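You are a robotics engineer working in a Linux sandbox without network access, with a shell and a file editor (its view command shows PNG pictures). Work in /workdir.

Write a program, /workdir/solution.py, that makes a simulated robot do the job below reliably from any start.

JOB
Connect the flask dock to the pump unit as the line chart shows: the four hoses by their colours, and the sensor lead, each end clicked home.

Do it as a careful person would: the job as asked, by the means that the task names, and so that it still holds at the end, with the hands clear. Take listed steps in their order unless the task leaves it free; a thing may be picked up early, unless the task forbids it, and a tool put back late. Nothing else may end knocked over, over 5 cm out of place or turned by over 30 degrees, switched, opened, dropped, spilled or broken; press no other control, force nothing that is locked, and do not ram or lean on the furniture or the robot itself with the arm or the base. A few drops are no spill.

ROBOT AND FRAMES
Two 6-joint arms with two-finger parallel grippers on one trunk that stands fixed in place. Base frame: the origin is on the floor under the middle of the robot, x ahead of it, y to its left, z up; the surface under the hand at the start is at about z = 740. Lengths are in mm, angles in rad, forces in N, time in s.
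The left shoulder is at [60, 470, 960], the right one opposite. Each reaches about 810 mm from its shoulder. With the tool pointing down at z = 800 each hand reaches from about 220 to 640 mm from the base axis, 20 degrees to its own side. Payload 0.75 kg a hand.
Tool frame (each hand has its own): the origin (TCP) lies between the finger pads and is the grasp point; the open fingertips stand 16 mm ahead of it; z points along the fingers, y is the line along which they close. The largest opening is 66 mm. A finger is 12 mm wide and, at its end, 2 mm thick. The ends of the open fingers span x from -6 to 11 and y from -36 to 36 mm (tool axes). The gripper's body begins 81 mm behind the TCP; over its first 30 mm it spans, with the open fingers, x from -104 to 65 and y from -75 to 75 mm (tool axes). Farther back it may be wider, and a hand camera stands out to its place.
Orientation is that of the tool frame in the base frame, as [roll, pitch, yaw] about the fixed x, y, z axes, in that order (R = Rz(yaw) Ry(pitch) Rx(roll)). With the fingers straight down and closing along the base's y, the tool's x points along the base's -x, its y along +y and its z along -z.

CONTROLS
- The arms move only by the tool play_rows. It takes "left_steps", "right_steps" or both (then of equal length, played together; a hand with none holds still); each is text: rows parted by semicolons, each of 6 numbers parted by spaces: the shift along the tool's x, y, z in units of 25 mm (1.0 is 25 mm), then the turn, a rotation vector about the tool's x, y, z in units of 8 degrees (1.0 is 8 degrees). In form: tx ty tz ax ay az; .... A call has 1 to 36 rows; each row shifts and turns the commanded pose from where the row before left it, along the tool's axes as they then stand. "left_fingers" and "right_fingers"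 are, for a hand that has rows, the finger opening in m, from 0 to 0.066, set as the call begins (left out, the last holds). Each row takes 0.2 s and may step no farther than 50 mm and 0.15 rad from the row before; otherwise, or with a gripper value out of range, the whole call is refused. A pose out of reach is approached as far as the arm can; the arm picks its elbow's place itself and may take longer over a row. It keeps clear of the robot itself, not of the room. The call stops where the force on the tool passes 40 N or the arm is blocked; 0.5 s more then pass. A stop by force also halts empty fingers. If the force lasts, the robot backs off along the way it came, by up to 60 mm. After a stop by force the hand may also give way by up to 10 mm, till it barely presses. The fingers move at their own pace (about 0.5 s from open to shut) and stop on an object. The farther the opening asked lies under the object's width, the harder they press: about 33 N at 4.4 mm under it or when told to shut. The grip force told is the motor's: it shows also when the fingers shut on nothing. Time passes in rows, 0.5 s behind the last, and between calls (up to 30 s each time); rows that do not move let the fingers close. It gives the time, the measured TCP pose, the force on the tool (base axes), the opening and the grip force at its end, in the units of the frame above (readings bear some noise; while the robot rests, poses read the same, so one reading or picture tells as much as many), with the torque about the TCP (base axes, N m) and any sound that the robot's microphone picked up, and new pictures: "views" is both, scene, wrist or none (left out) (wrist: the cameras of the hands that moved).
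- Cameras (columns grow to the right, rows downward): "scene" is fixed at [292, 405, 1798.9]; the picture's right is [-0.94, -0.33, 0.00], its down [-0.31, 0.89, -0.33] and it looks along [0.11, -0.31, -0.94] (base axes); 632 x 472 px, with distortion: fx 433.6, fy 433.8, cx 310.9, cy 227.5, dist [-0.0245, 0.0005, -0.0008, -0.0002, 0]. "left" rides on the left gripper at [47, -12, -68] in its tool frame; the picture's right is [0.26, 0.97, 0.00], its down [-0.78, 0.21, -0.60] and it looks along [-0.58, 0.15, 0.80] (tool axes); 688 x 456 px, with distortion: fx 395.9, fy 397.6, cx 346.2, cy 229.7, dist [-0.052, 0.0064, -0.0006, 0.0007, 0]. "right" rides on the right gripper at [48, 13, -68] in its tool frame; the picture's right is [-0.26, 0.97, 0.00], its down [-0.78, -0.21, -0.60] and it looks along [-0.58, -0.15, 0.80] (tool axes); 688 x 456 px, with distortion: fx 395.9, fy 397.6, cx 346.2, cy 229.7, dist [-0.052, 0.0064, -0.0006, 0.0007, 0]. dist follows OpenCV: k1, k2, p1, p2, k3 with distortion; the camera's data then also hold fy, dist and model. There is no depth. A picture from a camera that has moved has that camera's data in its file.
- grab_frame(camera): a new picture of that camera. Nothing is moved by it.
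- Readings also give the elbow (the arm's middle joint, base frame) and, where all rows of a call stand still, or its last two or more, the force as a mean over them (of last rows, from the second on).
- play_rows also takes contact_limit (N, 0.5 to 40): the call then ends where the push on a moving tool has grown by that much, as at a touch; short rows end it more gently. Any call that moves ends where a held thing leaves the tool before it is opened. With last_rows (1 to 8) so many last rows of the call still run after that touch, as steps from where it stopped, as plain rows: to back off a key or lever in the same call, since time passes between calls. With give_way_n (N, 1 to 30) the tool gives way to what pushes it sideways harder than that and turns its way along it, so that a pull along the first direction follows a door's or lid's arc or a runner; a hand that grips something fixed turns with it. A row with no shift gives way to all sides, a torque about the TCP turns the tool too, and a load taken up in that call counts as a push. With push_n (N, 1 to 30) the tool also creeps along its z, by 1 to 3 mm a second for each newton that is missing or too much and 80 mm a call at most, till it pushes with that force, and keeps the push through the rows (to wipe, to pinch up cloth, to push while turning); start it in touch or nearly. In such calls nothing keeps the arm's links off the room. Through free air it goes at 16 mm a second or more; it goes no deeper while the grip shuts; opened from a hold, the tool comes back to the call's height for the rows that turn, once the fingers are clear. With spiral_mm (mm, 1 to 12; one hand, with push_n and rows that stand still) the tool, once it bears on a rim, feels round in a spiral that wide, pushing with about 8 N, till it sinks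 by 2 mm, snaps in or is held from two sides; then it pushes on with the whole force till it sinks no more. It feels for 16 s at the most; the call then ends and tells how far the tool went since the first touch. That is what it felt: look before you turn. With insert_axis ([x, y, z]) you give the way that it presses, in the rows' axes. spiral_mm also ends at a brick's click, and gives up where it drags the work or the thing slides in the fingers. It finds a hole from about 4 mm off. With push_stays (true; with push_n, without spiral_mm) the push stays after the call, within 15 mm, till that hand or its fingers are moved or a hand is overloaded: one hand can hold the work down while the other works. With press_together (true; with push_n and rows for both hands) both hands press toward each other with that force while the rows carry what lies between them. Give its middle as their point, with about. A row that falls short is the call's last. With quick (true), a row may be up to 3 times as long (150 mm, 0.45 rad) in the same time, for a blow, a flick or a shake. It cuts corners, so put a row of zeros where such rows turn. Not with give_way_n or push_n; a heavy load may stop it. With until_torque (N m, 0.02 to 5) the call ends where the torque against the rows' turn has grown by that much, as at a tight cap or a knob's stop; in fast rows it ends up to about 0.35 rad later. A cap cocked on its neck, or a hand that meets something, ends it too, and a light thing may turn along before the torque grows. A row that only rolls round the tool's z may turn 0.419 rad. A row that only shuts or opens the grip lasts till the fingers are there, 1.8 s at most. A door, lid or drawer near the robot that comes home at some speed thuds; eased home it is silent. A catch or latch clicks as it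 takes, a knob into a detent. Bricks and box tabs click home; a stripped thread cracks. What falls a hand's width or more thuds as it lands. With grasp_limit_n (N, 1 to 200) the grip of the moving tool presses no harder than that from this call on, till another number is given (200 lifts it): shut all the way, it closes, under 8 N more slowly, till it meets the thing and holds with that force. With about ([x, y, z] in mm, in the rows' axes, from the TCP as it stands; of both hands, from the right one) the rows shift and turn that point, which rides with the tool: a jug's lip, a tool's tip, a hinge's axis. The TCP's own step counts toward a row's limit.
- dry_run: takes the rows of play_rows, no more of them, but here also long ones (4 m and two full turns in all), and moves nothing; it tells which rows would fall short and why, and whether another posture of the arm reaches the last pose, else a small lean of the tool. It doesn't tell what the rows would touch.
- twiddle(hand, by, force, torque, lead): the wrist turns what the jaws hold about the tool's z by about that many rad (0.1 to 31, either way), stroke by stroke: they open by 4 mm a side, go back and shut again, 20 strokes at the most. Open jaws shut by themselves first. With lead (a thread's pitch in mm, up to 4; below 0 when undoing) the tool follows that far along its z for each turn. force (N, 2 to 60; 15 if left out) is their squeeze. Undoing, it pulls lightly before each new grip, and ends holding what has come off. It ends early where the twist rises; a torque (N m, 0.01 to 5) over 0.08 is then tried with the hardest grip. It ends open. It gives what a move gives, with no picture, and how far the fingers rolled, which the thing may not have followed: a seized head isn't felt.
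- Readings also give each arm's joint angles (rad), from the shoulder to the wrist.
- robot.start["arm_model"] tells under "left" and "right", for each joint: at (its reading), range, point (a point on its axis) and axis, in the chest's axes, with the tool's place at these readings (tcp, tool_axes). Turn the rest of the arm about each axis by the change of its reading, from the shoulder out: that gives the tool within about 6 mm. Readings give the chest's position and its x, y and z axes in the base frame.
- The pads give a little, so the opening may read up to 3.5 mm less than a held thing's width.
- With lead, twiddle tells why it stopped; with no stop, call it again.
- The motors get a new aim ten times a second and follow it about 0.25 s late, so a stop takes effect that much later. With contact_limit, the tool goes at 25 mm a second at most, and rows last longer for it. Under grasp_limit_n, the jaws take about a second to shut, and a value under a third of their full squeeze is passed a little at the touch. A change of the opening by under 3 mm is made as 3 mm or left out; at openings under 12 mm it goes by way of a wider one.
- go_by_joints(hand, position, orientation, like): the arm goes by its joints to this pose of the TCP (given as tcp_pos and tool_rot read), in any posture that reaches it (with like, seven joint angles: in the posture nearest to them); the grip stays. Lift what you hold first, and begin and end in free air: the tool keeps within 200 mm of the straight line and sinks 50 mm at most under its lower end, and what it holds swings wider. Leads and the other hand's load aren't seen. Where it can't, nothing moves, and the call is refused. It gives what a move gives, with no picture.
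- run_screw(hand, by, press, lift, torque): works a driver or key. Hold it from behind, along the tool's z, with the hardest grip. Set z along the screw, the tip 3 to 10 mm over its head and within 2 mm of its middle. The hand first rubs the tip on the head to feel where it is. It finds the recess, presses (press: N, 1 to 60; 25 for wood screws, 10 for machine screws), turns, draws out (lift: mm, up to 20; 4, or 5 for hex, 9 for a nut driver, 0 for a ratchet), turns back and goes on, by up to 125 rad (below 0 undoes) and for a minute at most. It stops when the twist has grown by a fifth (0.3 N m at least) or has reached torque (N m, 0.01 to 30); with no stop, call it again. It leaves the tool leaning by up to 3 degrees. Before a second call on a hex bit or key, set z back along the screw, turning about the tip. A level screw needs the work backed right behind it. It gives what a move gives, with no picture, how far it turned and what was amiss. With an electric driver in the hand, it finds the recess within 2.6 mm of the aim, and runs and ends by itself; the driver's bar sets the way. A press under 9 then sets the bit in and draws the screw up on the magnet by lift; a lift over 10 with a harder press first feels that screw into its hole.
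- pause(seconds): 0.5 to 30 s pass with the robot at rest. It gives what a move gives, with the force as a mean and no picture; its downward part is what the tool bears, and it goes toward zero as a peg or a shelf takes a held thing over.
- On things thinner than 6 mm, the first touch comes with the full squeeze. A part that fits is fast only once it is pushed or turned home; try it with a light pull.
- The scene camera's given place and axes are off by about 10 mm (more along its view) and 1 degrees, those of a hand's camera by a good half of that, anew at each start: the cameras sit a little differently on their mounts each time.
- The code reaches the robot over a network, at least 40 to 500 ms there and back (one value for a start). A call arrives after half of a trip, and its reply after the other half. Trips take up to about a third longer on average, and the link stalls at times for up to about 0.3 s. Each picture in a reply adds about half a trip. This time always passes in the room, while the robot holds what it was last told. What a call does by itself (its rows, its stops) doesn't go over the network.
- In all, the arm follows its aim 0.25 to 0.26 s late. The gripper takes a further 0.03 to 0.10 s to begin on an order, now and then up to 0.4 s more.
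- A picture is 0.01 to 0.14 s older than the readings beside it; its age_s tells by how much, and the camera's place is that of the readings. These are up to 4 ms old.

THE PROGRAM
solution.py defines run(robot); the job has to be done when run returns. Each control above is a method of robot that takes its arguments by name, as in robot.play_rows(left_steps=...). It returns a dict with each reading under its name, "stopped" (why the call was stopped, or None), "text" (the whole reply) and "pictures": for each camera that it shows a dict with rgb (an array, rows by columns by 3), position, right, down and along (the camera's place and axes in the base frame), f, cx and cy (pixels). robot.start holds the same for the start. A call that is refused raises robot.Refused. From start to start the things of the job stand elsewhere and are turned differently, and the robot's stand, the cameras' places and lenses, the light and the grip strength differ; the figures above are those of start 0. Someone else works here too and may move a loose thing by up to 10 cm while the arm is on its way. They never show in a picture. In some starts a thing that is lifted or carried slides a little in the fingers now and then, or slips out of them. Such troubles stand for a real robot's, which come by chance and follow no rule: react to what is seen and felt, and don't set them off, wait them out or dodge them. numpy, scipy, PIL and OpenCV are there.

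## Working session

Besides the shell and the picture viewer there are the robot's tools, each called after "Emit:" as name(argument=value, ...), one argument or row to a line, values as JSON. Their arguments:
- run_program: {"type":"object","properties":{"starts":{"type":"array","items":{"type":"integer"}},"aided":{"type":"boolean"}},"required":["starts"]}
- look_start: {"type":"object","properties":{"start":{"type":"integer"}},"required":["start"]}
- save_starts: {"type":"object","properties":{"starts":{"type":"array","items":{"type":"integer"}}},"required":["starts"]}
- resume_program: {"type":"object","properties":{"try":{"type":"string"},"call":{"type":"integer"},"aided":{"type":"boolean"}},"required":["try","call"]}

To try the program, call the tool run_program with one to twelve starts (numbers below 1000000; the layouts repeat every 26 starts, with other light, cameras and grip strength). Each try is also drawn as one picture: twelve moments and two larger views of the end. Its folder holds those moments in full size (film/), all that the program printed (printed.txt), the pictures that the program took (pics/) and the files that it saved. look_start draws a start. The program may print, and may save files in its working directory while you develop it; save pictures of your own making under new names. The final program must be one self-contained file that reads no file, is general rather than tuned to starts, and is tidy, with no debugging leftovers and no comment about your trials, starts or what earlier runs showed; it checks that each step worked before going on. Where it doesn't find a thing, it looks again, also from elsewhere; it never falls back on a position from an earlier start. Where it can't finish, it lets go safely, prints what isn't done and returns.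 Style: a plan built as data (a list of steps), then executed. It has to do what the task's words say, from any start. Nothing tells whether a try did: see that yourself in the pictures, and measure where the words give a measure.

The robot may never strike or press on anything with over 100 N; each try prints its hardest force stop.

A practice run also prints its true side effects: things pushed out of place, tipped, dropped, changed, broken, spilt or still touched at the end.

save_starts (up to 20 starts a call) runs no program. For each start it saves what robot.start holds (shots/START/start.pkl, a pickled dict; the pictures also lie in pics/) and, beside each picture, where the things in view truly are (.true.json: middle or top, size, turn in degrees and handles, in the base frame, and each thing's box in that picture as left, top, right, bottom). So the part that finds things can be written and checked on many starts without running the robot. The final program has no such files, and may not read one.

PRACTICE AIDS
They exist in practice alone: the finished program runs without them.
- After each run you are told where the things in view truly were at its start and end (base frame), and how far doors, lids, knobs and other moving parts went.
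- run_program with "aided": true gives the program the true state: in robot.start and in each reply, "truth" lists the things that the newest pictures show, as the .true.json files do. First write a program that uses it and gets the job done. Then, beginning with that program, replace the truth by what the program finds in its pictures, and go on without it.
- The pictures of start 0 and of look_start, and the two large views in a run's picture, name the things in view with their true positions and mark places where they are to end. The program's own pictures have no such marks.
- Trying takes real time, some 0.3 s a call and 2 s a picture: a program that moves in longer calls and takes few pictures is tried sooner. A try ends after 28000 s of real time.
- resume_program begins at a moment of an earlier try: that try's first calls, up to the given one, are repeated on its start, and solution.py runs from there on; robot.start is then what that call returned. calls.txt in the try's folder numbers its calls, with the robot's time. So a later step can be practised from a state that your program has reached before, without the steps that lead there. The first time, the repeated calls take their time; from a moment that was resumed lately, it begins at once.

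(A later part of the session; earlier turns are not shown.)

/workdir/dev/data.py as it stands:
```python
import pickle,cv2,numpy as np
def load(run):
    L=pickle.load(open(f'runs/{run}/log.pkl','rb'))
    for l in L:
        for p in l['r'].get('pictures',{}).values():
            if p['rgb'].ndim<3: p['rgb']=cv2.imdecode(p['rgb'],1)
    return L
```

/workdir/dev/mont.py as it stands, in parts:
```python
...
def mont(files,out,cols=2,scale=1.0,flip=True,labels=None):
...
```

View /workdir/view/m.png

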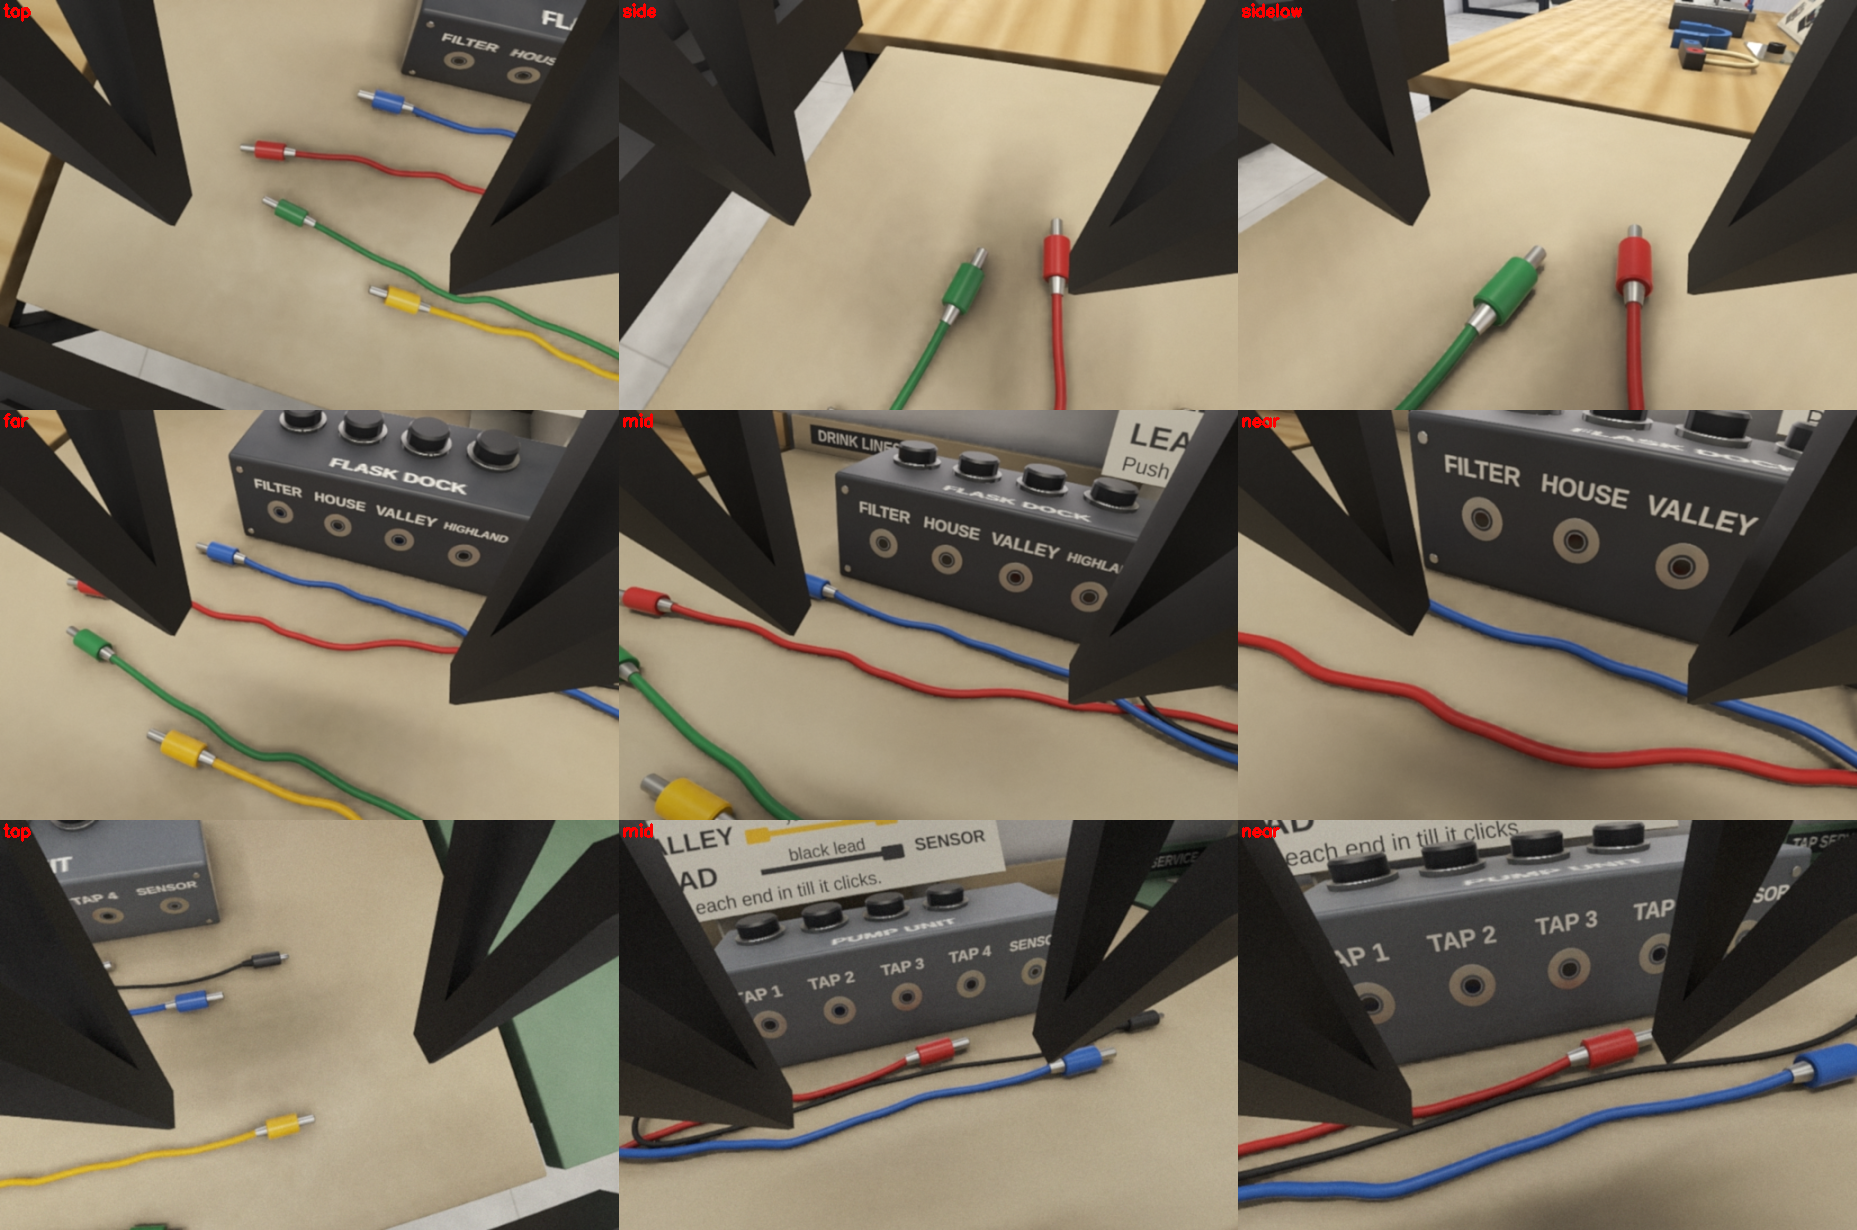

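```bash
cd /workdir; python3 - <<'E'
import sys; sys.path.insert(0,'dev')
from data import *
L=load('004_start0')
ims=[]
for tag,h,boxes in (('op66','left',[(150,190),(430,260)]),('op17','left',[(250,220),(330,240)])):
    l=[l for l in L if l['tag']==tag and l['hand']==h][0]
    im=l['r']['pictures'][h]['rgb'][::-1,::-1,::-1]
    for x,y in boxes:
        c=im[y:y+110,x:x+100]
        c=(255*(c/255.)**0.5).astype(np.uint8)
        ims.append(cv2.resize(c,None,fx=4,fy=4,interpolation=cv2.INTER_CUBIC))
top=np.hstack(ims)
ims=[]
for tag in ('op66','op17'):
    l=[l for l in L if l['tag']==tag and l['hand']=='left'][0]
    im=l['r']['pictures']['left']['rgb'][::-1,::-1,::-1]
    ims.append(cv2.resize(np.clip(im*3.5,0,255).astype(np.uint8),(800,530)))
cv2.imwrite('view/m.png',np.vstack([top,np.hstack(ims)]))
E
```

```text
(no output)
```

View /workdir/view/m.png

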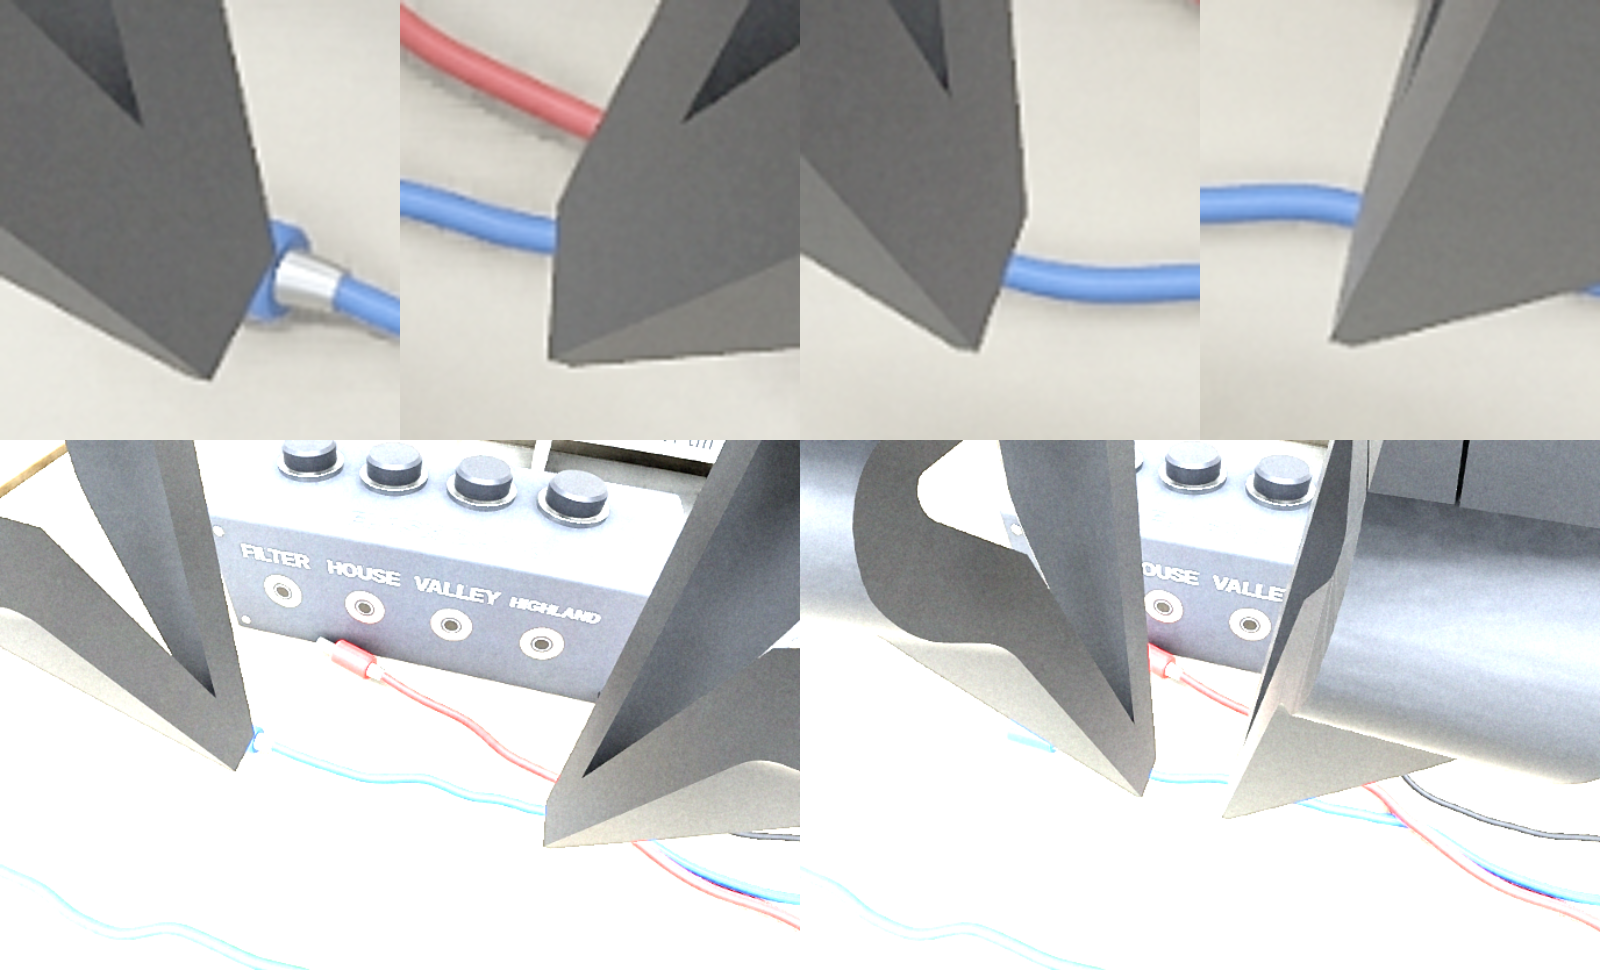

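```bash
cd /workdir; cat > dev/cam.py <<'E'
import numpy as np, cv2
from scipy.spatial.transform import Rotation as Ro
from scipy import ndimage as ndi
def rot(v): return Ro.from_rotvec(v).as_matrix()
class Lens:
    def __init__(s,p):
        s.K=np.array([[p['f'],0,p['cx']],[0,p.get('fy',p['f']),p['cy']],[0,0,1]]);s.d=np.array(p['dist'],float)
    def project(s,X):
        X=np.asarray(X,float);z=np.maximum(X[...,2],1e-3)
        x,y=X[...,0]/z,X[...,1]/z;r=np.minimum(x*x+y*y,3);k1,k2,p1,p2,k3=s.d
        g=1+r*(k1+r*(k2+r*k3))
        return np.stack([s.K[0,0]*(x*g+2*p1*x*y+p2*(r+2*x*x))+s.K[0,2],s.K[1,1]*(y*g+p1*(r+2*y*y)+2*p2*x*y)+s.K[1,2]],-1)
    def rays(s,uv):
        n=cv2.undistortPoints(np.asarray(uv,float).reshape(-1,1,2),s.K,s.d).reshape(-1,2)
        return np.c_[n,np.ones(len(n))]
def campose(p):
    return np.array(p['position'],float),Ro.from_matrix(np.array([p['right'],p['down'],p['along']]).T).as_matrix()
def pose_of(r,h):
    return np.array(r[h+'_tcp_pos'],float), Ro.from_euler('xyz',r[h+'_tool_rot']).as_matrix()
def mount(r,h):
    p,R=pose_of(r,h);c,C=campose(r['pictures'][h]);return R.T@(c-p),R.T@C
def sample(im,uv):
    return ndi.map_coordinates(im,[uv[...,1],uv[...,0]],order=1,mode='nearest')
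E
cat > dev/fing.py <<'E'
import sys; sys.path.insert(0,'dev')
from data import *; from cam import *
from scipy.optimize import least_squares
np.set_printoptions(precision=2,suppress=True,linewidth=200)
obs=[];keys={}
for st in range(8):
    L=load(f'006_start{st}')
    for h in('left','right'):
        ls=[l for l in L[1:] if l['hand']==h and l['r']['pictures']]
        g=np.max([l['r']['pictures'][h]['rgb'].astype(float).max(2) for l in ls[:3]],0)
        keys[st,h]=len(keys)
        ms=[mount(l['r'],h) for l in ls]
        if st<2: print(h,np.array([m[0] for m in ms]).T, mount(L[0]['r'],h)[0])
        obs.append(dict(k=keys[st,h],g=g,op=ls[0]['r'][h+'_opening'],m=ms[0],lens=Lens(ls[0]['r']['pictures'][h])))
L=load('004_start0')
for l in L:
    if l['tag'] in('op40','op17'):
        h=l['hand'];p=l['r']['pictures'][h]
        obs.append(dict(k=keys[0,h],g=p['rgb'].astype(float).max(2),op=l['r'][h+'_opening'],m=obs[keys[0,h]]['m'],lens=Lens(p)))
o=obs[0]
for uv,y in (((218,253),33),((162,0),33),((203,284),33),((0,146),45),((469,311),-33),((468,350),-33),((620,0),-33)):
    d=o['m'][1]@o['lens'].rays([687-uv[0],455-uv[1]])[0];print(uv,o['m'][0]+d*(y-o['m'][0][1])/d[1])
def model(g,op):
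    xa,za,xb,zb,xa2,ya2,t,xb2,yb2=g;w=op/2
    segs=[]
    for s in(1,-1):
        A=np.array([xa,s*w,za]);B=np.array([xb,s*w,zb]);A2=np.array([xa2,s*(w+ya2),-25]);B1=np.array([xb,s*(w+t),zb]);B2=np.array([xb2,s*(w+yb2),-25])
        segs+=[(A,A2,np.linspace(.05,.95,19),s),(B,A,np.linspace(.15,.85,8),s),(B2,B1,np.linspace(.15,.95,19),s)]
    P=np.vstack([a+np.outer(t,b-a) for a,b,t,s in segs]);T=np.vstack([np.tile(s*(b-a)/np.linalg.norm(b-a),(len(t),1)) for a,b,t,s in segs])
    return P,T
def proj(o,g,d):
    P,T=model(g,o['op']);c=o['m'][0]+d[:3];C=o['m'][1]@rot(d[3:])
    u=o['lens'].project((P-c)@C);t=o['lens'].project((P+T*.1-c)@C)-u;t/=np.linalg.norm(t,axis=1)[:,None]
    return u,np.c_[t[:,1],-t[:,0]]
g=np.array([-4,16,8,16,-18,0,1.2,22,12.]);D=np.zeros((16,6))
def search(o,u,n,R):
    s=np.arange(-R-3,R+3.01,.5);pr=sample(o['g'],u[:,None]+s[None,:,None]*n[:,None])
    gr=pr[:,6:]-pr[:,:-6];sc=gr*(pr[:,:-6]<90);i=np.clip(sc.argmax(1),3,len(s)-10);k=np.arange(len(u))
    w=np.array([np.maximum(pr[k,i+j+1]-pr[k,i+j],0) for j in range(-2,8)]).T
    e=(w*np.array([s[i+j]+.25 for j in range(-2,8)]).T).sum(1)/(w.sum(1)+1e-9)
    ok=(sc.max(1)>40)&(u[:,0]>4)&(u[:,0]<683)&(u[:,1]>4)&(u[:,1]<451)
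    return u+e[:,None]*n,ok
u,n=proj(obs[0],g,D[0]);print((sample(obs[0]['g'],u+25*n)-sample(obs[0]['g'],u-25*n)).mean())
for R in(40,25,12,5,3,3):
    M=[]
    for o in obs:
        u,n=proj(o,g,D[o['k']]);q,ok=search(o,u,n,R)
        if o['op']<60 and R>12: ok[:]=False
        M.append((q,n,ok))
    def res(x):
        g=x[:9];D=x[9:].reshape(-1,6)*[1,1,1,.002,.002,.002]
        r=np.concatenate([(((proj(o,g,D[o['k']])[0]-q)*n).sum(1))[ok] for o,(q,n,ok) in zip(obs,M)])
        return np.r_[np.sign(r)*np.sqrt(np.log1p((r/(R/6))**2)),x[9:]/4,(g[1]-16)*5,(g[3]-16)*.5]
    s=least_squares(res,np.r_[g,(D/[1,1,1,.002,.002,.002]).ravel()],max_nfev=15);g=s.x[:9];D=s.x[9:].reshape(-1,6)*[1,1,1,.002,.002,.002]
    r=[(((proj(o,g,D[o['k']])[0]-q)*n).sum(1))[ok] for o,(q,n,ok) in zip(obs,M)]
    print(R,g,np.array([np.median(np.abs(x)) if len(x) else -1 for x in r]))
print(np.c_[D[:,:3],np.degrees(D[:,3:])])
pickle.dump((g,{k:(obs[i]['m'][0]+D[i,:3],obs[i]['m'][1]@rot(D[i,3:])) for k,i in keys.items()}),open('dev/mounts.pkl','wb'))
E
python3 dev/fing.py
```

```text
left [[ 46.91  47.15  47.04  46.74  46.93  46.68  47.45]
 [-12.6  -12.25 -12.55 -12.44 -12.53 -12.78 -12.94]
 [-66.07 -66.07 -66.11 -66.31 -66.25 -66.15 -65.87]] [ 46.97 -12.67 -66.25]
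right [[ 48.39  48.07  47.93  48.18  48.49  48.32  48.16]
 [ 13.96  13.87  13.66  13.83  13.97  13.95  13.81]
 [-68.24 -68.14 -67.91 -68.05 -68.07 -68.36 -68.19]] [ 48.02  13.59 -68.28]
left [[ 47.18  47.19  47.14  47.11  47.31  47.22  46.96]
 [-12.65 -12.67 -13.02 -12.83 -12.72 -12.78 -12.71]
 [-65.99 -66.12 -66.04 -66.03 -66.16 -66.05 -66.01]] [ 47.27 -12.38 -65.81]
right [[ 48.31  48.13  48.23  48.22  48.41  48.3   48.33]
 [ 13.78  13.91  13.72  14.05  13.66  13.9   13.88]
 [-68.34 -67.97 -67.91 -67.98 -68.12 -68.11 -68.19]] [ 48.15  13.89 -68.19]
(218, 253) [ 1.09 33.   21.6 ]
(162, 0) [-10.49  33.   -37.26]
(203, 284) [10.22 33.   22.22]
(0, 146) [ 19.37  45.   -29.14]
(469, 311) [ -1.4  -33.    25.51]
(468, 350) [  9.65 -33.    23.17]
(620, 0) [-10.32 -33.   -45.1 ]
-175.55718172882
40 [  11.12   16.     -5.51   15.44   48.58  -32.66   28.34   40.28 -123.22] [-1.    1.69 -1.    0.13 -1.   15.33  5.01 -1.    3.46  1.8   3.52  0.41  1.76  4.74 -1.    4.16 -1.   -1.   -1.   -1.  ]
25 [   3.24   16.09   28.69   15.29   85.79  -39.73 -136.32   -1.99   67.46] [ 3.15  1.55  1.33  1.08  0.92  3.83  1.47  0.66  1.71  1.66  3.97  1.41  5.14  1.59  1.32  0.63 -1.   -1.   -1.   -1.  ]
12 [  1.59  16.01 -36.02  16.02 186.66 -53.06  89.93  22.02 -20.67] [ 0.59  0.1  -1.    0.35  0.08  0.26  0.12  0.06  0.04 -1.    0.13  0.31  0.22  0.08 -1.    0.04  0.27  6.64  3.1   0.97]
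5 [-10.9   16.   -51.42  14.87 386.07 -38.12 139.25  18.53  -8.07] [ 0.59  4.18 -1.    0.05  2.51  0.22  0.03  0.04  0.01  3.21  0.16  2.25  0.01  2.23 -1.    4.18  1.7   1.42  3.37  1.05]
3 [-12.39  16.01 -51.54  17.26 385.98 -39.68 138.27  19.04  -6.6 ] [-1.    1.28 -1.    1.06  0.01  2.51  0.01  0.01  0.01  0.    0.3   0.02  0.01 -1.   -1.    4.1   0.05  0.34  1.35  1.58]
3 [-26.84  15.99 -40.69  18.13 799.63 -44.57 103.8   10.55  19.52] [ 0.07  2.72 -1.    0.    0.01  1.81  0.01  0.01  0.01  0.01  0.17  0.3   0.02  0.   -1.    3.92  2.67  0.06  0.32  2.71]
[[-1.98 -0.05 -4.17 -0.19  0.17 -0.34]
 [-4.53 -1.5   5.12  0.13 -0.44 -0.16]
 [ 0.    0.    0.   -0.    0.    0.  ]
 [ 0.04 -0.83 -0.42 -0.01 -0.02 -0.01]
 [ 0.02  0.35 -2.96 -0.03  0.01  0.02]
 [-0.82  2.34 -0.64 -0.01  0.06 -0.01]
 [ 0.42  0.76 -2.55 -0.02  0.03  0.01]
 [-0.88  0.32  1.33 -0.    0.02 -0.01]
 [ 0.09  1.84 -0.9  -0.02  0.04  0.01]
 [ 3.43  0.99  0.77  0.06 -0.    0.06]
 [ 3.65  0.34  1.88 -0.11 -0.15  0.19]
 [-0.14 -4.4   1.19 -0.   -0.12  0.  ]
 [ 0.64 -1.38 -3.23 -0.01 -0.01  0.  ]
 [-0.09 -1.16  0.2  -0.01 -0.02 -0.  ]
 [ 0.   -0.    0.    0.   -0.    0.  ]
 [ 0.02 -0.33  0.08  0.   -0.02  0.01]]
```

```bash
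cd /workdir; sed -i 's/return u,np.c_\[t\[:,1\],-t\[:,0\]\]/return u,-np.c_[t[:,1],-t[:,0]]/; s/g=np.array(\[-4,16,8,16,-18,0,1.2,22,12.\])/g0=g=np.array([-2,19,9,19,-11,0,1.2,18,10.])/; s/(g\[1\]-16)\*5,(g\[3\]-16)\*.5\]/(g-g0)*R\/40]/' dev/fing.py; python3 dev/fing.py | tail -23
```

```text
168.7110094257511
40 [ -1.89  18.36   8.13  19.   -12.56   1.57   1.21  19.32  12.32] [ 0.49  0.79  0.31  0.6   0.35  1.07  0.36  0.62  0.64  0.72  1.49  0.88  1.12  0.89  0.51  1.36 -1.   -1.   -1.   -1.  ]
25 [ -1.79  18.79   8.35  18.75 -14.58   2.81   1.05  18.82  14.99] [ 0.22  0.26  0.19  0.19  0.16  0.41  0.13  0.28  0.25  0.25  0.31  0.26  0.28  0.33  0.23  0.25 -1.   -1.   -1.   -1.  ]
12 [ -2.27  19.1    7.63  19.09 -17.46   4.03   1.86  16.96  19.69] [0.13 0.1  0.11 0.08 0.1  0.14 0.07 0.09 0.11 0.1  0.16 0.09 0.08 0.13 0.1  0.08 0.09 0.15 0.1  0.21]
5 [ -2.9   19.46   6.93  19.45 -18.76   4.33   2.1   15.96  21.2 ] [0.12 0.09 0.07 0.07 0.06 0.08 0.06 0.05 0.07 0.06 0.09 0.06 0.09 0.06 0.06 0.07 0.1  0.14 0.09 0.21]
3 [ -3.03  19.38   6.78  19.37 -18.95   4.38   2.16  15.77  21.29] [0.12 0.08 0.05 0.06 0.07 0.06 0.06 0.05 0.08 0.06 0.08 0.06 0.08 0.06 0.06 0.07 0.07 0.15 0.08 0.17]
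3 [ -3.03  19.32   6.78  19.3  -18.93   4.37   2.16  15.76  21.26] [0.14 0.09 0.05 0.06 0.07 0.06 0.06 0.06 0.08 0.06 0.07 0.06 0.08 0.07 0.07 0.08 0.07 0.14 0.08 0.18]
[[ -2.46  -0.94  -3.63  -0.34   0.03   0.47]
 [  3.54  -0.06   1.88   0.16  -0.49   0.48]
 [ -3.27   1.21  11.92   0.2    0.56  -0.1 ]
 [ -4.41  -2.8    5.93   0.2   -0.43   0.34]
 [  1.39  -1.18  -1.93  -0.35   0.47  -0.08]
 [  4.73   7.19  -4.15  -0.58   0.76   0.32]
 [  0.05   0.3   -1.98   0.    -0.05  -0.  ]
 [ -0.32   0.63   2.21  -0.15   0.18   0.33]
 [ -5.89   1.46   2.18  -0.11   0.46   0.45]
 [  6.48  -0.67 -10.23  -0.36   0.06   0.07]
 [  8.66   3.91  -3.48   0.24   1.04  -0.26]
 [  4.13  -1.74  -8.74   0.03   0.24   0.09]
 [ -6.78  -1.77  -2.87   0.21   0.03  -0.55]
 [  2.48  -2.16  -3.48   0.16   0.41  -0.63]
 [ -1.75   0.04   9.47   0.28   0.45  -0.21]
 [ -5.37   6.89   6.15   0.09  -0.29   0.09]]
```

```bash
cd /workdir; cat > dev/rect.py <<'E'
import sys; sys.path.insert(0,'dev')
from data import *; from cam import *
np.set_printoptions(precision=1,suppress=True,linewidth=200)
g,M=pickle.load(open('dev/mounts.pkl','rb'))
ANC={0:(560,98),1:(510,48),2:(510,148),3:(510,148),4:(510,148),5:(510,198),6:(510,248),7:(510,98)}
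def truecam(l,st):
    h=l['hand'];p,R=pose_of(l['r'],h);return p+R@M[st,h][0],R@M[st,h][1]
def rings(rgb):
    f=cv2.GaussianBlur(rgb.astype(np.float32),(0,0),0.7);s=f[...,0]*1.5-f[...,2]*.8
    out=[]
    for th in (45,55,65,80,95):
        cs,hi=cv2.findContours((s>th).astype(np.uint8),cv2.RETR_CCOMP,cv2.CHAIN_APPROX_NONE)
        for c,h in zip(cs,hi[0]):
            if h[3]<0 and h[2]>=0 and 50<len(c)<300:
                e=cv2.fitEllipse(c);a=cv2.contourArea(c)
                if abs(a/(np.pi/4*e[1][0]*e[1][1])-1)<.03 and min(e[1])/max(e[1])>.5 and all(np.hypot(e[0][0]-o[0][0],e[0][1]-o[0][1])>5 for o in out): out.append(e)
    return sorted(out)
if __name__=='__main__':
  ims=[]
  for st in (0,2,3):
    L=load(f'006_start{st}')
    for l in L:
        if l['tag'] in('far','mid','near'):
            h=l['hand'];p=l['r']['pictures'][h];c,C=truecam(l,st);le=Lens(p);ax,ay=ANC[st]
            es=rings(p['rgb'])
            if not es: continue
            d=le.rays([e[0] for e in es])@C.T;P=c+d*((ax-c[0])/d[:,0])[:,None]
            print(st,h,l['tag'],P[:,1]-ay,P[:,2],np.array([max(e[1]) for e in es])*((P-c)@C[:,2])/396)
E
python3 dev/rect.py
```

```text
0 left far [ 50.9 105.4 159.8 214. ] [782.9 784.3 785.4 787. ] [26.2 25.4 25.2 25.7]
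0 left mid [ 48.7 102.9 157.1 211. ] [783.8 785.  786.1 787.2] [26.3 25.2 25.2 25.8]
0 left near [103.2 157.3 165.  210.9] [782.8 784.1 810.7 785.7] [10.  10.1  9.  25.6]
0 left near [ 48.2 102.2 156.1] [784.1 785.3 786.3] [25.4 24.7 25.4]
0 right far [-313.  -257.2 -203.7 -149.6] [794.  792.5 791.1 789.9] [27.7 26.3 26.4 26.7]
0 right mid [-311.5 -255.3 -201.4 -146.7] [790.1 789.1 788.1 787.1] [26.5 25.8 25.6 26.9]
0 right near [-256.6 -203.4 -149.6] [788.1 787.1 786.1] [25.8 25.1 27.9]
0 right near [-314.8 -258.7 -204.4] [788.  787.  785.4] [26.3 25.4 10.4]
2 left far [ 58.9 111.6 164.8 218.3] [794.  795.6 797.2 798.9] [26.5 25.6 25.8 26.2]
2 left mid [ 44.1  97.9 151.6 205. ] [792.9 793.6 794.2 794.9] [29.4 26.3 26.5 26.9]
2 left near [ 96.1 149.9 157.9 203.4] [787.2 788.  813.8 788.8] [26.2 25.5  8.9 26.4]
2 left near [ 40.6  94.4 148.2] [788.6 789.3 790.1] [26.9 25.6 26.4]
2 right far [-310.8 -254.8 -200.  -143.7] [780.6 777.7 775.  772.4] [26.1 26.  26.  26.8]
2 right mid [-316.8 -261.  -206.9 -151.8] [784.  781.8 779.6 777.4] [26.7 26.1 26.  26.7]
2 right near [-261.8 -209.1 -154.9] [784.4 782.6 780.8] [26.8 25.7 25.8]
2 right near [-319.9 -264.4 -210.4] [784.  782.4 780.8] [25.6 26.1 25.8]
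3 left far [ 34.   88.3 141.6 194.6] [794.2 794.7 795.4 796.1] [27.7 26.6 26.5 27. ]
3 left mid [ 82.7 137.1 190.5] [790.5 790.3 790.5] [28.7 26.3 26.6]
3 left near [ 88.2 142.9 196.1] [788.2 788.3 788.3] [27.  25.4 26.2]
3 left near [ 32.   87.1 141. ] [788.  788.1 788.3] [27.4 26.1 25.9]
3 right far [-317.9 -262.1 -207.3 -152.1] [783.7 782.  779.4 777.2] [26.1 25.5 26.  27.2]
3 right mid [-323.  -266.9 -212.9 -158.4] [784.7 782.9 781.  779.1] [26.1 24.8 26.8 27.8]
3 right near [-265.7 -212.8 -159.2] [784.3 782.6 780.9] [25.8 25.1 25.6]
3 right near [-323.5 -268.7 -214.8] [784.2 782.8 781.2] [25.9 25.4 25.6]
```

```bash
cd /workdir; cat > dev/rect2.py <<'E'
import sys; sys.path.insert(0,'dev')
from rect import *
from scipy.optimize import least_squares
ims=[]
for st,h,tag,k in((0,'left','far',0),(0,'right','mid',0),(0,'left','near',1),(0,'right','near',1)):
    L=load(f'006_start{st}');l=[l for l in L if l['tag']==tag and l['hand']==h][k]
    p=l['r']['pictures'][h];c,C=truecam(l,st);le=Lens(p);ax,ay=ANC[st]
    es=[e for e in rings(p['rgb']) if max(e[1])>18];uv=np.array([e[0] for e in es])
    d=le.rays(uv)@C.T;P=c+d*((ax-c[0])/d[:,0])[:,None]
    y0=48 if h=='left' else -95
    Q=np.c_[np.full(len(P),ax),ay+y0+54*np.round((P[:,1]-ay-y0)/54),np.full(len(P),785)]
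    s=least_squares(lambda x:np.r_[(le.project((Q-c-x[:3])@(rot(x[3:])@C))-uv).ravel(),x[4]*10],np.zeros(6))
    print(s.x[:3],np.degrees(s.x[3:]),s.fun)
    c=c+s.x[:3];C=rot(s.x[3:])@C
    if tag=='near': yc=Q[1 if h=='left' else 0,1];Y,Z=np.meshgrid(yc+45-np.arange(900)/10,815-np.arange(450)/10)
    else: Y,Z=np.meshgrid(ay+(270 if h=='left' else -55)-np.arange(900)/3,875-np.arange(450)/3)
    u=le.project((np.stack([np.full_like(Y,ax),Y,Z],-1)-c)@C).astype(np.float32)
    ims.append(cv2.remap(p['rgb'][...,::-1],u[...,0],u[...,1],cv2.INTER_CUBIC))
cv2.imwrite('view/m.png',np.vstack([np.hstack(ims[:2]),np.hstack(ims[2:])]))
E
python3 dev/rect2.py
```

```text
[ 2.   0.8 -1. ] [-1.2  0.   0.2] [ 0.  -0.  -0.  -0.   0.   0.1  0.  -0.1  0. ]
[  1.8 -13.9  -3.8] [ 1.8 -0.   1.7] [ 0.2 -0.  -0.6  0.1  0.6 -0.1 -0.2  0.  -0. ]
[0.1 0.7 0.4] [-1.   0.   0.3] [-0.  0.  0. -0. -0.  0.  0.]
[ -0.  -11.8  -0.9] [2.6 0.  3. ] [ 0.   0.2 -0.1 -0.4  0.   0.2  0. ]
```

View /workdir/view/m.png

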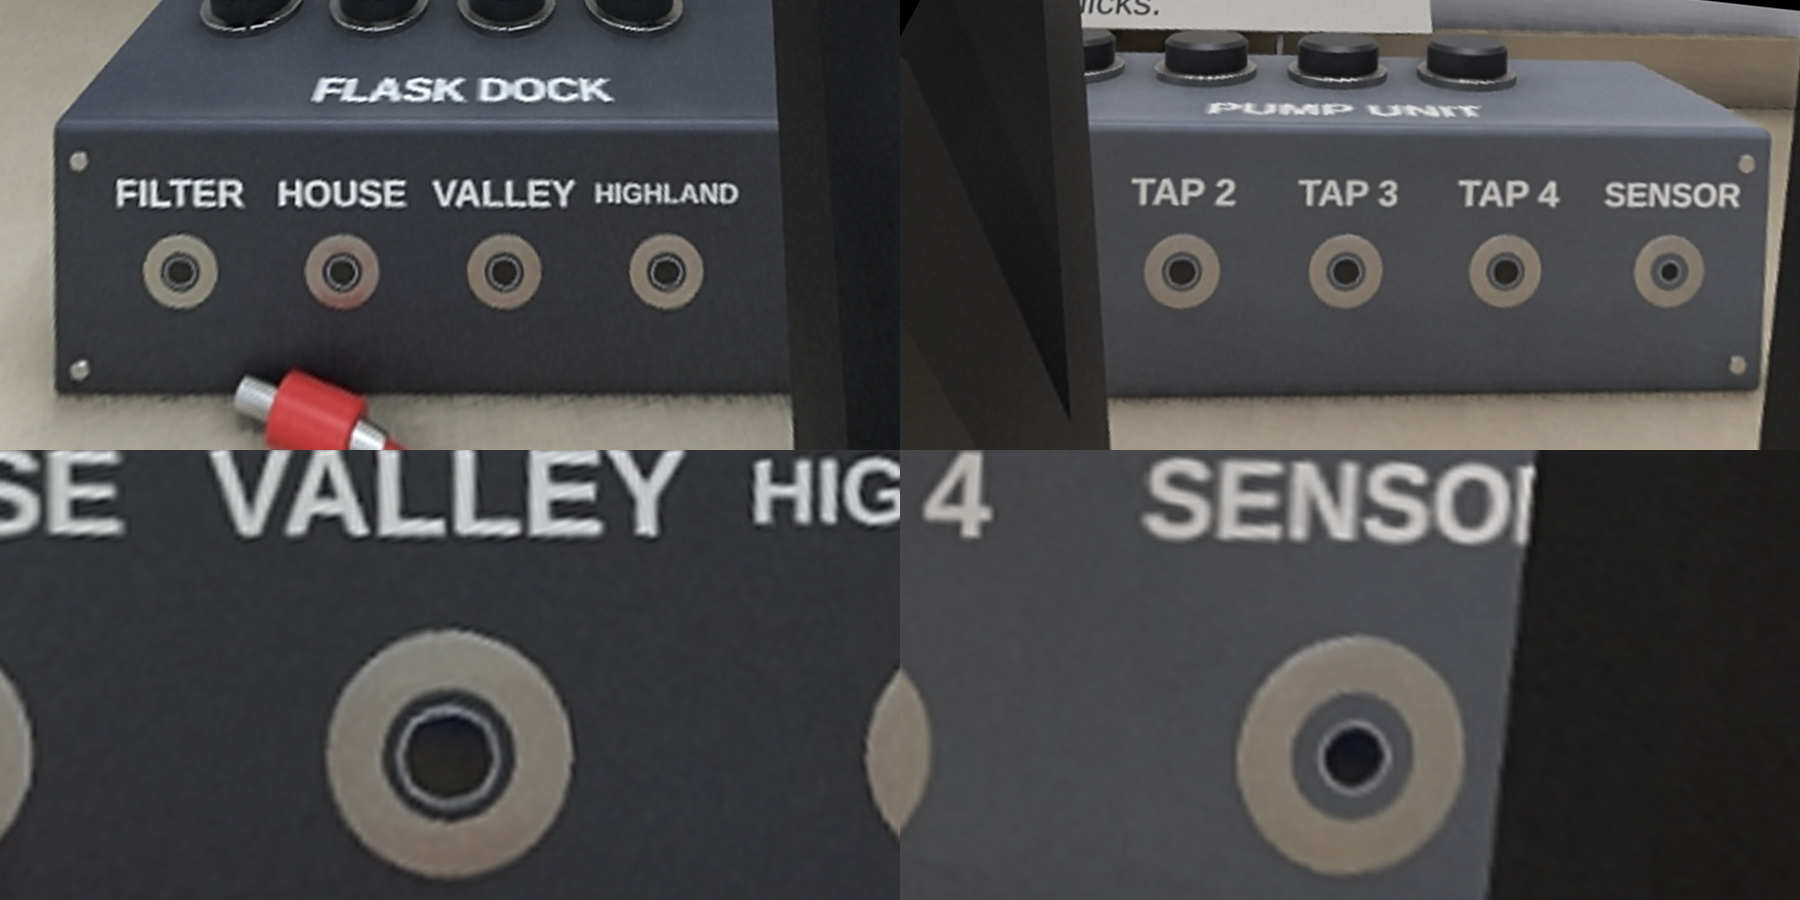

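```bash
cd /workdir; cat > dev/base2.py <<'E'
import numpy as np, pickle, math, cv2
from scipy.spatial.transform import Rotation as Ro
np.set_printoptions(precision=1,suppress=True,linewidth=200)
LOG=[];OUT=[]
def say(*a): OUT.append(' '.join(str(x) for x in a))
def rot(v): return Ro.from_rotvec(v).as_matrix()
def rotvec(R): return Ro.from_matrix(R).as_rotvec()
def pose_of(r,h):
    return np.array(r[h+'_tcp_pos'],float), Ro.from_euler('xyz',r[h+'_tool_rot']).as_matrix()
DOWN=np.diag([-1.,1,-1])
def ori(yaw=0,lean=0,roll=0):
    return Ro.from_euler('ZXY',[yaw,roll,-lean],degrees=True).as_matrix()@DOWN
J6=[0,1,3,4,5,6]
class Arm:
    def __init__(s,robot,h):
        s.robot=robot;s.h=h;start=robot.start
        m=start['arm_model'][h]
        s.at=np.array(m['at'])[J6]; s.pt=np.array(m['point'])[J6]+np.array(start['chest position']); s.ax=np.array(m['axis'])[J6]
        s.ax/=np.linalg.norm(s.ax,axis=1)[:,None]
        s.tcp=np.array(m['tcp'])+np.array(start['chest position']); s.R0=Ro.from_matrix(np.array(m['tool_axes']).T).as_matrix()
        s.read(start);s.cmd=(s.p,s.R);s.b=np.zeros(6);s.w=np.array([3.5,22,10,3,5,5])*1e-3
    def fk(s,q):
        R=np.eye(3);t=np.zeros(3);A=[];P=[]
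        for a,p,d in zip(s.ax,s.pt,q-s.at):
            A.append(R@a);P.append(R@p+t)
            r=rot(a*d)
            t=R@(p-r@p)+t;R=R@r
        p=R@s.tcp+t;A=np.array(A);P=np.array(P)
        return p,R@s.R0,np.vstack([np.cross(A,p-P).T,A.T])
    def ik(s,p,R,q):
        q=q.copy()
        for i in range(30):
            p0,R0,J=s.fk(q)
            e=np.r_[p-p0,rotvec(R@R0.T)]
            q+=np.clip(np.linalg.solve(J,e),-.3,.3)
            if np.abs(e).max()<1e-4:break
        return q
    def read(s,r):
        s.r=r;s.p,s.R=pose_of(r,s.h);s.q=s.ik(s.p,s.R,np.array(r[s.h+'_joint angles'])[J6])
    def play(s,poses,fingers=None,tag='',**kw):
        rows=[];p0,R0=s.cmd
        for p,R in poses:
            rows.append(np.r_[R0.T@(p-p0)/25,np.degrees(rotvec(R0.T@R))/8]);p0,R0=p,R
        a={s.h+'_steps':'; '.join(' '.join('%.4f'%v for v in r) for r in rows)}
        if fingers is not None: a[s.h+'_fingers']=fingers/1000
        r=s.robot.play_rows(**a,**kw);s.cmd=(p0,R0);s.read(r);s.note(tag);return r
    def note(s,tag):
        r=s.r;h=s.h
        s.lag=s.q-s.ik(*s.cmd,s.q)
        say(len(LOG)+1,tag,'t',r['clock'],'p',s.p,'cmd-p',s.cmd[0]-s.p,'lag',np.round(s.lag*1e3).astype(int),'F',r[h+'_ft_force'],'op',r[h+'_opening'],r[h+'_grip_force'],r['stopped'] or '',{k:v for k,v in r.items() if k not in s.robot.start and k!='truth' and 'mean' not in k and 'allow' not in k} or '')
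        LOG.append(dict(tag=tag,hand=h,cmd=s.cmd,r=r))
    def go(s,p,R,fingers=None,step=25,still=0,tag='',**kw):
        p=np.array(p,float);rv=rotvec(s.R.T@R);p0,R0=s.p,s.R
        n=max(1,int(np.ceil(np.linalg.norm(p-p0)/step)),int(np.ceil(np.linalg.norm(rv)/.09)))
        q=s.q;off=s.ik(*s.cmd,q)-q;poses=[];sg=np.zeros(6);q0=q
        for i in range(1,n+1):
            qn=s.ik(p0+(p-p0)*i/n,R0@rot(rv*i/n),q);d=qn-q
            mv=np.abs(d)>.0007;sg=np.where(mv,np.sign(d),sg);off=np.where(mv,np.sign(d)*s.w-s.b,off)
            if i==1: poses.append(s.fk(q+off)[:2])
            poses.append(s.fk(qn+off)[:2]);q=qn
        r=s.play(poses+poses[-1:]*still,fingers,tag,**kw)
        if not r['stopped']:
            ok=(np.abs(s.q-q0)>.004)&(np.sign(s.q-q0)==sg)
            s.b=np.where(ok,s.b+.5*np.clip(s.lag+sg*s.w-s.b,-.01,.01),s.b)
        say('     miss',s.p-p,np.degrees(rotvec(s.R@R.T)))
        return r
def save():
    for l in LOG:
        l['r']=dict(l['r']);l['r']['pictures']={k:dict(p,rgb=cv2.imencode('.png',p['rgb'])[1]) for k,p in l['r'].get('pictures',{}).items()}
    pickle.dump(LOG,open('log.pkl','wb'));open('out.txt','w').write('\n'.join(OUT)+'\n')
def things(r):
    T=r['truth'];return T['things'] if isinstance(T,dict) else T
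def nearest(r,p,name='hose coupling'):
    c=[t for t in things(r) if t['name']==name]
    return min(c,key=lambda t:np.linalg.norm(np.array(t['centre'])-p)) if c else None
E
cat dev/base2.py > solution.py; cat >> solution.py <<'E'
def run(robot):
    try:
        a=Arm(robot,'left');b=Arm(robot,'right')
        b.go([330,-400,1050],ori(0))
        c=np.array([301,258,748.]);R=ori(88,25)
        g=np.array([2,0,12.])
        a.go(c+[0,0,80]-R@g,R,fingers=40,views='wrist',tag='hover')
        a.go(c+[0,0,25]-R@g,R,views='wrist',tag='low')
        a.go(c+[0,0,-15]-R@g,R,step=5,views='wrist',tag='touch',contact_limit=3)
        a.play([a.cmd]*2,tag='still')
        a.play([a.cmd]*5,fingers=0,views='both',tag='shut');say(nearest(a.r,c))
        a.cmd=(a.p,a.R) if False else a.cmd
        a.go(a.p+[0,0,80],R,views='both',tag='lift');say(nearest(a.r,a.p))
        a.go([420,204,830],ori(0,25),views='both',tag='carry');say(nearest(a.r,a.p))
        a.go([440,204,792],ori(0,25),views='both',tag='stand');say(nearest(a.r,a.p))
    finally: save()
E
```

```text
(no output)
```

Emit:
run_program(
  starts=[1],
  aided=true,
)

```text
start 1: the program ran to its end; ended at 25 s after 9 calls; force stops 0; side effects: line valley a is still touched; picture: runs/007_start1/film.png
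truly, at the start (base frame, mm): red hose middle [439.0, 114.0, 743.0]; hose coupling middle [401.0, 408.0, 748.0], turned 6.0 degrees; hose coupling middle [479.0, -180.0, 748.0], turned 4.0 degrees; green hose middle [296.0, 80.0, 743.0]; hose coupling middle [349.0, 372.0, 748.0], turned 177.0 degrees; hose coupling middle [238.0, -211.0, 748.0], turned -46.0 degrees; blue hose middle [448.0, 17.0, 745.0]; hose coupling middle [476.0, 312.0, 748.0], turned 177.0 degrees; hose coupling middle [430.0, -278.0, 748.0], turned -1.0 degrees; yellow hose middle [297.0, -40.0, 745.0]; hose coupling middle [301.0, 256.0, 748.0], turned 178.0 degrees; hose coupling middle [300.0, -337.0, 748.0], turned 0.0 degrees; sensor lead middle [460.0, -118.0, 744.0]; sensor plug middle [460.0, -352.0, 747.0], turned -180.0 degrees
truly, at the end (base frame, mm): red hose middle [439.0, 114.0, 743.0]; hose coupling middle [401.0, 408.0, 748.0], turned 6.0 degrees; hose coupling middle [479.0, -180.0, 748.0], turned 4.0 degrees; green hose middle [296.0, 80.0, 743.0]; hose coupling middle [349.0, 372.0, 749.0], turned 169.0 degrees; hose coupling middle [238.0, -211.0, 748.0], turned -14.0 degrees; blue hose middle [448.0, 17.0, 745.0]; hose coupling middle [476.0, 312.0, 748.0], turned 177.0 degrees; hose coupling middle [430.0, -278.0, 748.0], turned -1.0 degrees; yellow hose middle [297.0, 11.0, 757.0]; hose coupling middle [434.0, 218.0, 792.0], turned 109.0 degrees; hose coupling middle [298.0, -276.0, 749.0], turned -172.0 degrees; sensor lead middle [460.0, -118.0, 744.0]; sensor plug middle [460.0, -352.0, 747.0], turned -180.0 degrees
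```

```bash
cd /workdir; d=$(ls -d runs/* | tail -1); cat $d/out.txt; cat > dev/show.py <<'E'
import sys,glob; sys.path.insert(0,'dev')
from data import *; from mont import mont
run=sys.argv[1];cols=int(sys.argv[2]);sc=float(sys.argv[3])
L=load(run);ims=[];labs=[]
for a in sys.argv[4:]:
    l=L[int(a.rstrip('s'))-1];cam='scene' if a.endswith('s') else l['hand']
    im=l['r']['pictures'][cam]['rgb'][...,::-1]
    ims.append(im if cam=='scene' else im[::-1,::-1]);labs.append(a+' '+l['tag'])
mont(ims,'view/m.png',cols,sc,flip=False,labels=labs)
E
python3 dev/show.py $(basename $d) 3 0.9 3 4 6 7 9 9s
```

```text
1  t 2.9 p [ 328.3 -399.5 1049.8] cmd-p [-1.1 -2.2  3.3] lag [ 1 17 -5  8  5  3] F [5.4, 1.3, 0.9] op 65.9 0.1  
     miss [-1.7  0.5 -0.2] [ 0.4  0.1 -0. ]
2 hover t 7.5 p [299.7 255.6 837.5] cmd-p [-1.2  4.6 -6.5] lag [  2 -19  -6   8   1 -11] F [1.1, -0.8, 2.3] op 40.1 0.0  
     miss [-1.2  0.9 -2.2] [-0.   0.4 -0.1]
3 low t 9.4 p [300.8 256.1 783.5] cmd-p [-2.8  4.4 -6.2] lag [  0 -16  -8   4   5  -4] F [0.3, -0.7, 1.9] op 40.1 0.1  
     miss [-0.1  1.4 -1.2] [0.3 0.1 0.3]
4 touch t 12.0 p [301.  256.2 759.5] cmd-p [  1.7  -2.7 -19.5] lag [ -1 -57  16  10  43 -15] F [2.1, -2.4, -2.0] op 40.1 0.1 stopped in row 7 (left hand): the force on the tool changed by as much as was asked; the commanded pose now lies on the row's line, as far along as the tool got {'stopped in row 7 (left hand)': "the force on the tool changed by as much as was asked; the commanded pose now lies on the row's line, as far along as the tool got"}
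     miss [ 0.1  1.5 14.8] [ 0.4 -0.   0.3]
5 still t 13.4 p [301.  256.2 759.5] cmd-p [  1.7  -2.7 -19.5] lag [ -2 -56  15  12  45 -17] F [2.0, -2.2, -1.7] op 40.1 0.1  
6 shut t 15.4 p [300.7 256.6 759.3] cmd-p [  2.   -3.1 -19.3] lag [ -2 -57  17  12  43 -16] F [1.0, -2.0, -0.3] op 15.4 33.3  
{'name': 'hose coupling', 'centre': [299.0, 257.0, 748.0], 'size': [17.0, 17.0, 54.0], 'yaw': -179.0, 'tilt': 90, 'foot_top_z': [738.0, 759.0]}
7 lift t 17.5 p [299.1 257.5 862.8] cmd-p [  5.1  -6.4 -12.8] lag [  0 -29   1   6  57  -9] F [-0.8, 0.2, -3.2] op 15.4 32.9  
     miss [-1.6  0.9 23.5] [-0.  -0.2  0.3]
{'name': 'hose coupling', 'centre': [296.0, 257.0, 852.0], 'size': [17.0, 17.0, 54.0], 'yaw': -176.0, 'tilt': 89, 'foot_top_z': [841.0, 863.0]}
8 carry t 22.4 p [416.1 209.2 845.2] cmd-p [  5.1  -5.5 -23.2] lag [  3 -64   5  44  69 -42] F [-3.4, 2.1, 1.1] op 15.4 33.1  
     miss [-3.9  5.2 15.2] [0.9 0.7 0.7]
{'name': 'hose coupling', 'centre': [414.0, 218.0, 832.0], 'size': [17.0, 17.0, 54.0], 'yaw': 108.0, 'tilt': 87, 'foot_top_z': [820.0, 843.0]}
9 stand t 24.3 p [435.1 209.2 805.7] cmd-p [  5.6  -5.1 -24.2] lag [ -1 -73  20  70  52 -73] F [-4.1, 2.6, 0.9] op 15.4 33.1  
     miss [-4.9  5.2 13.7] [0.2 1.  0.7]
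{'name': 'hose coupling', 'centre': [434.0, 218.0, 792.0], 'size': [17.0, 17.0, 54.0], 'yaw': 109.0, 'tilt': 87, 'foot_top_z': [780.0, 804.0]}
```

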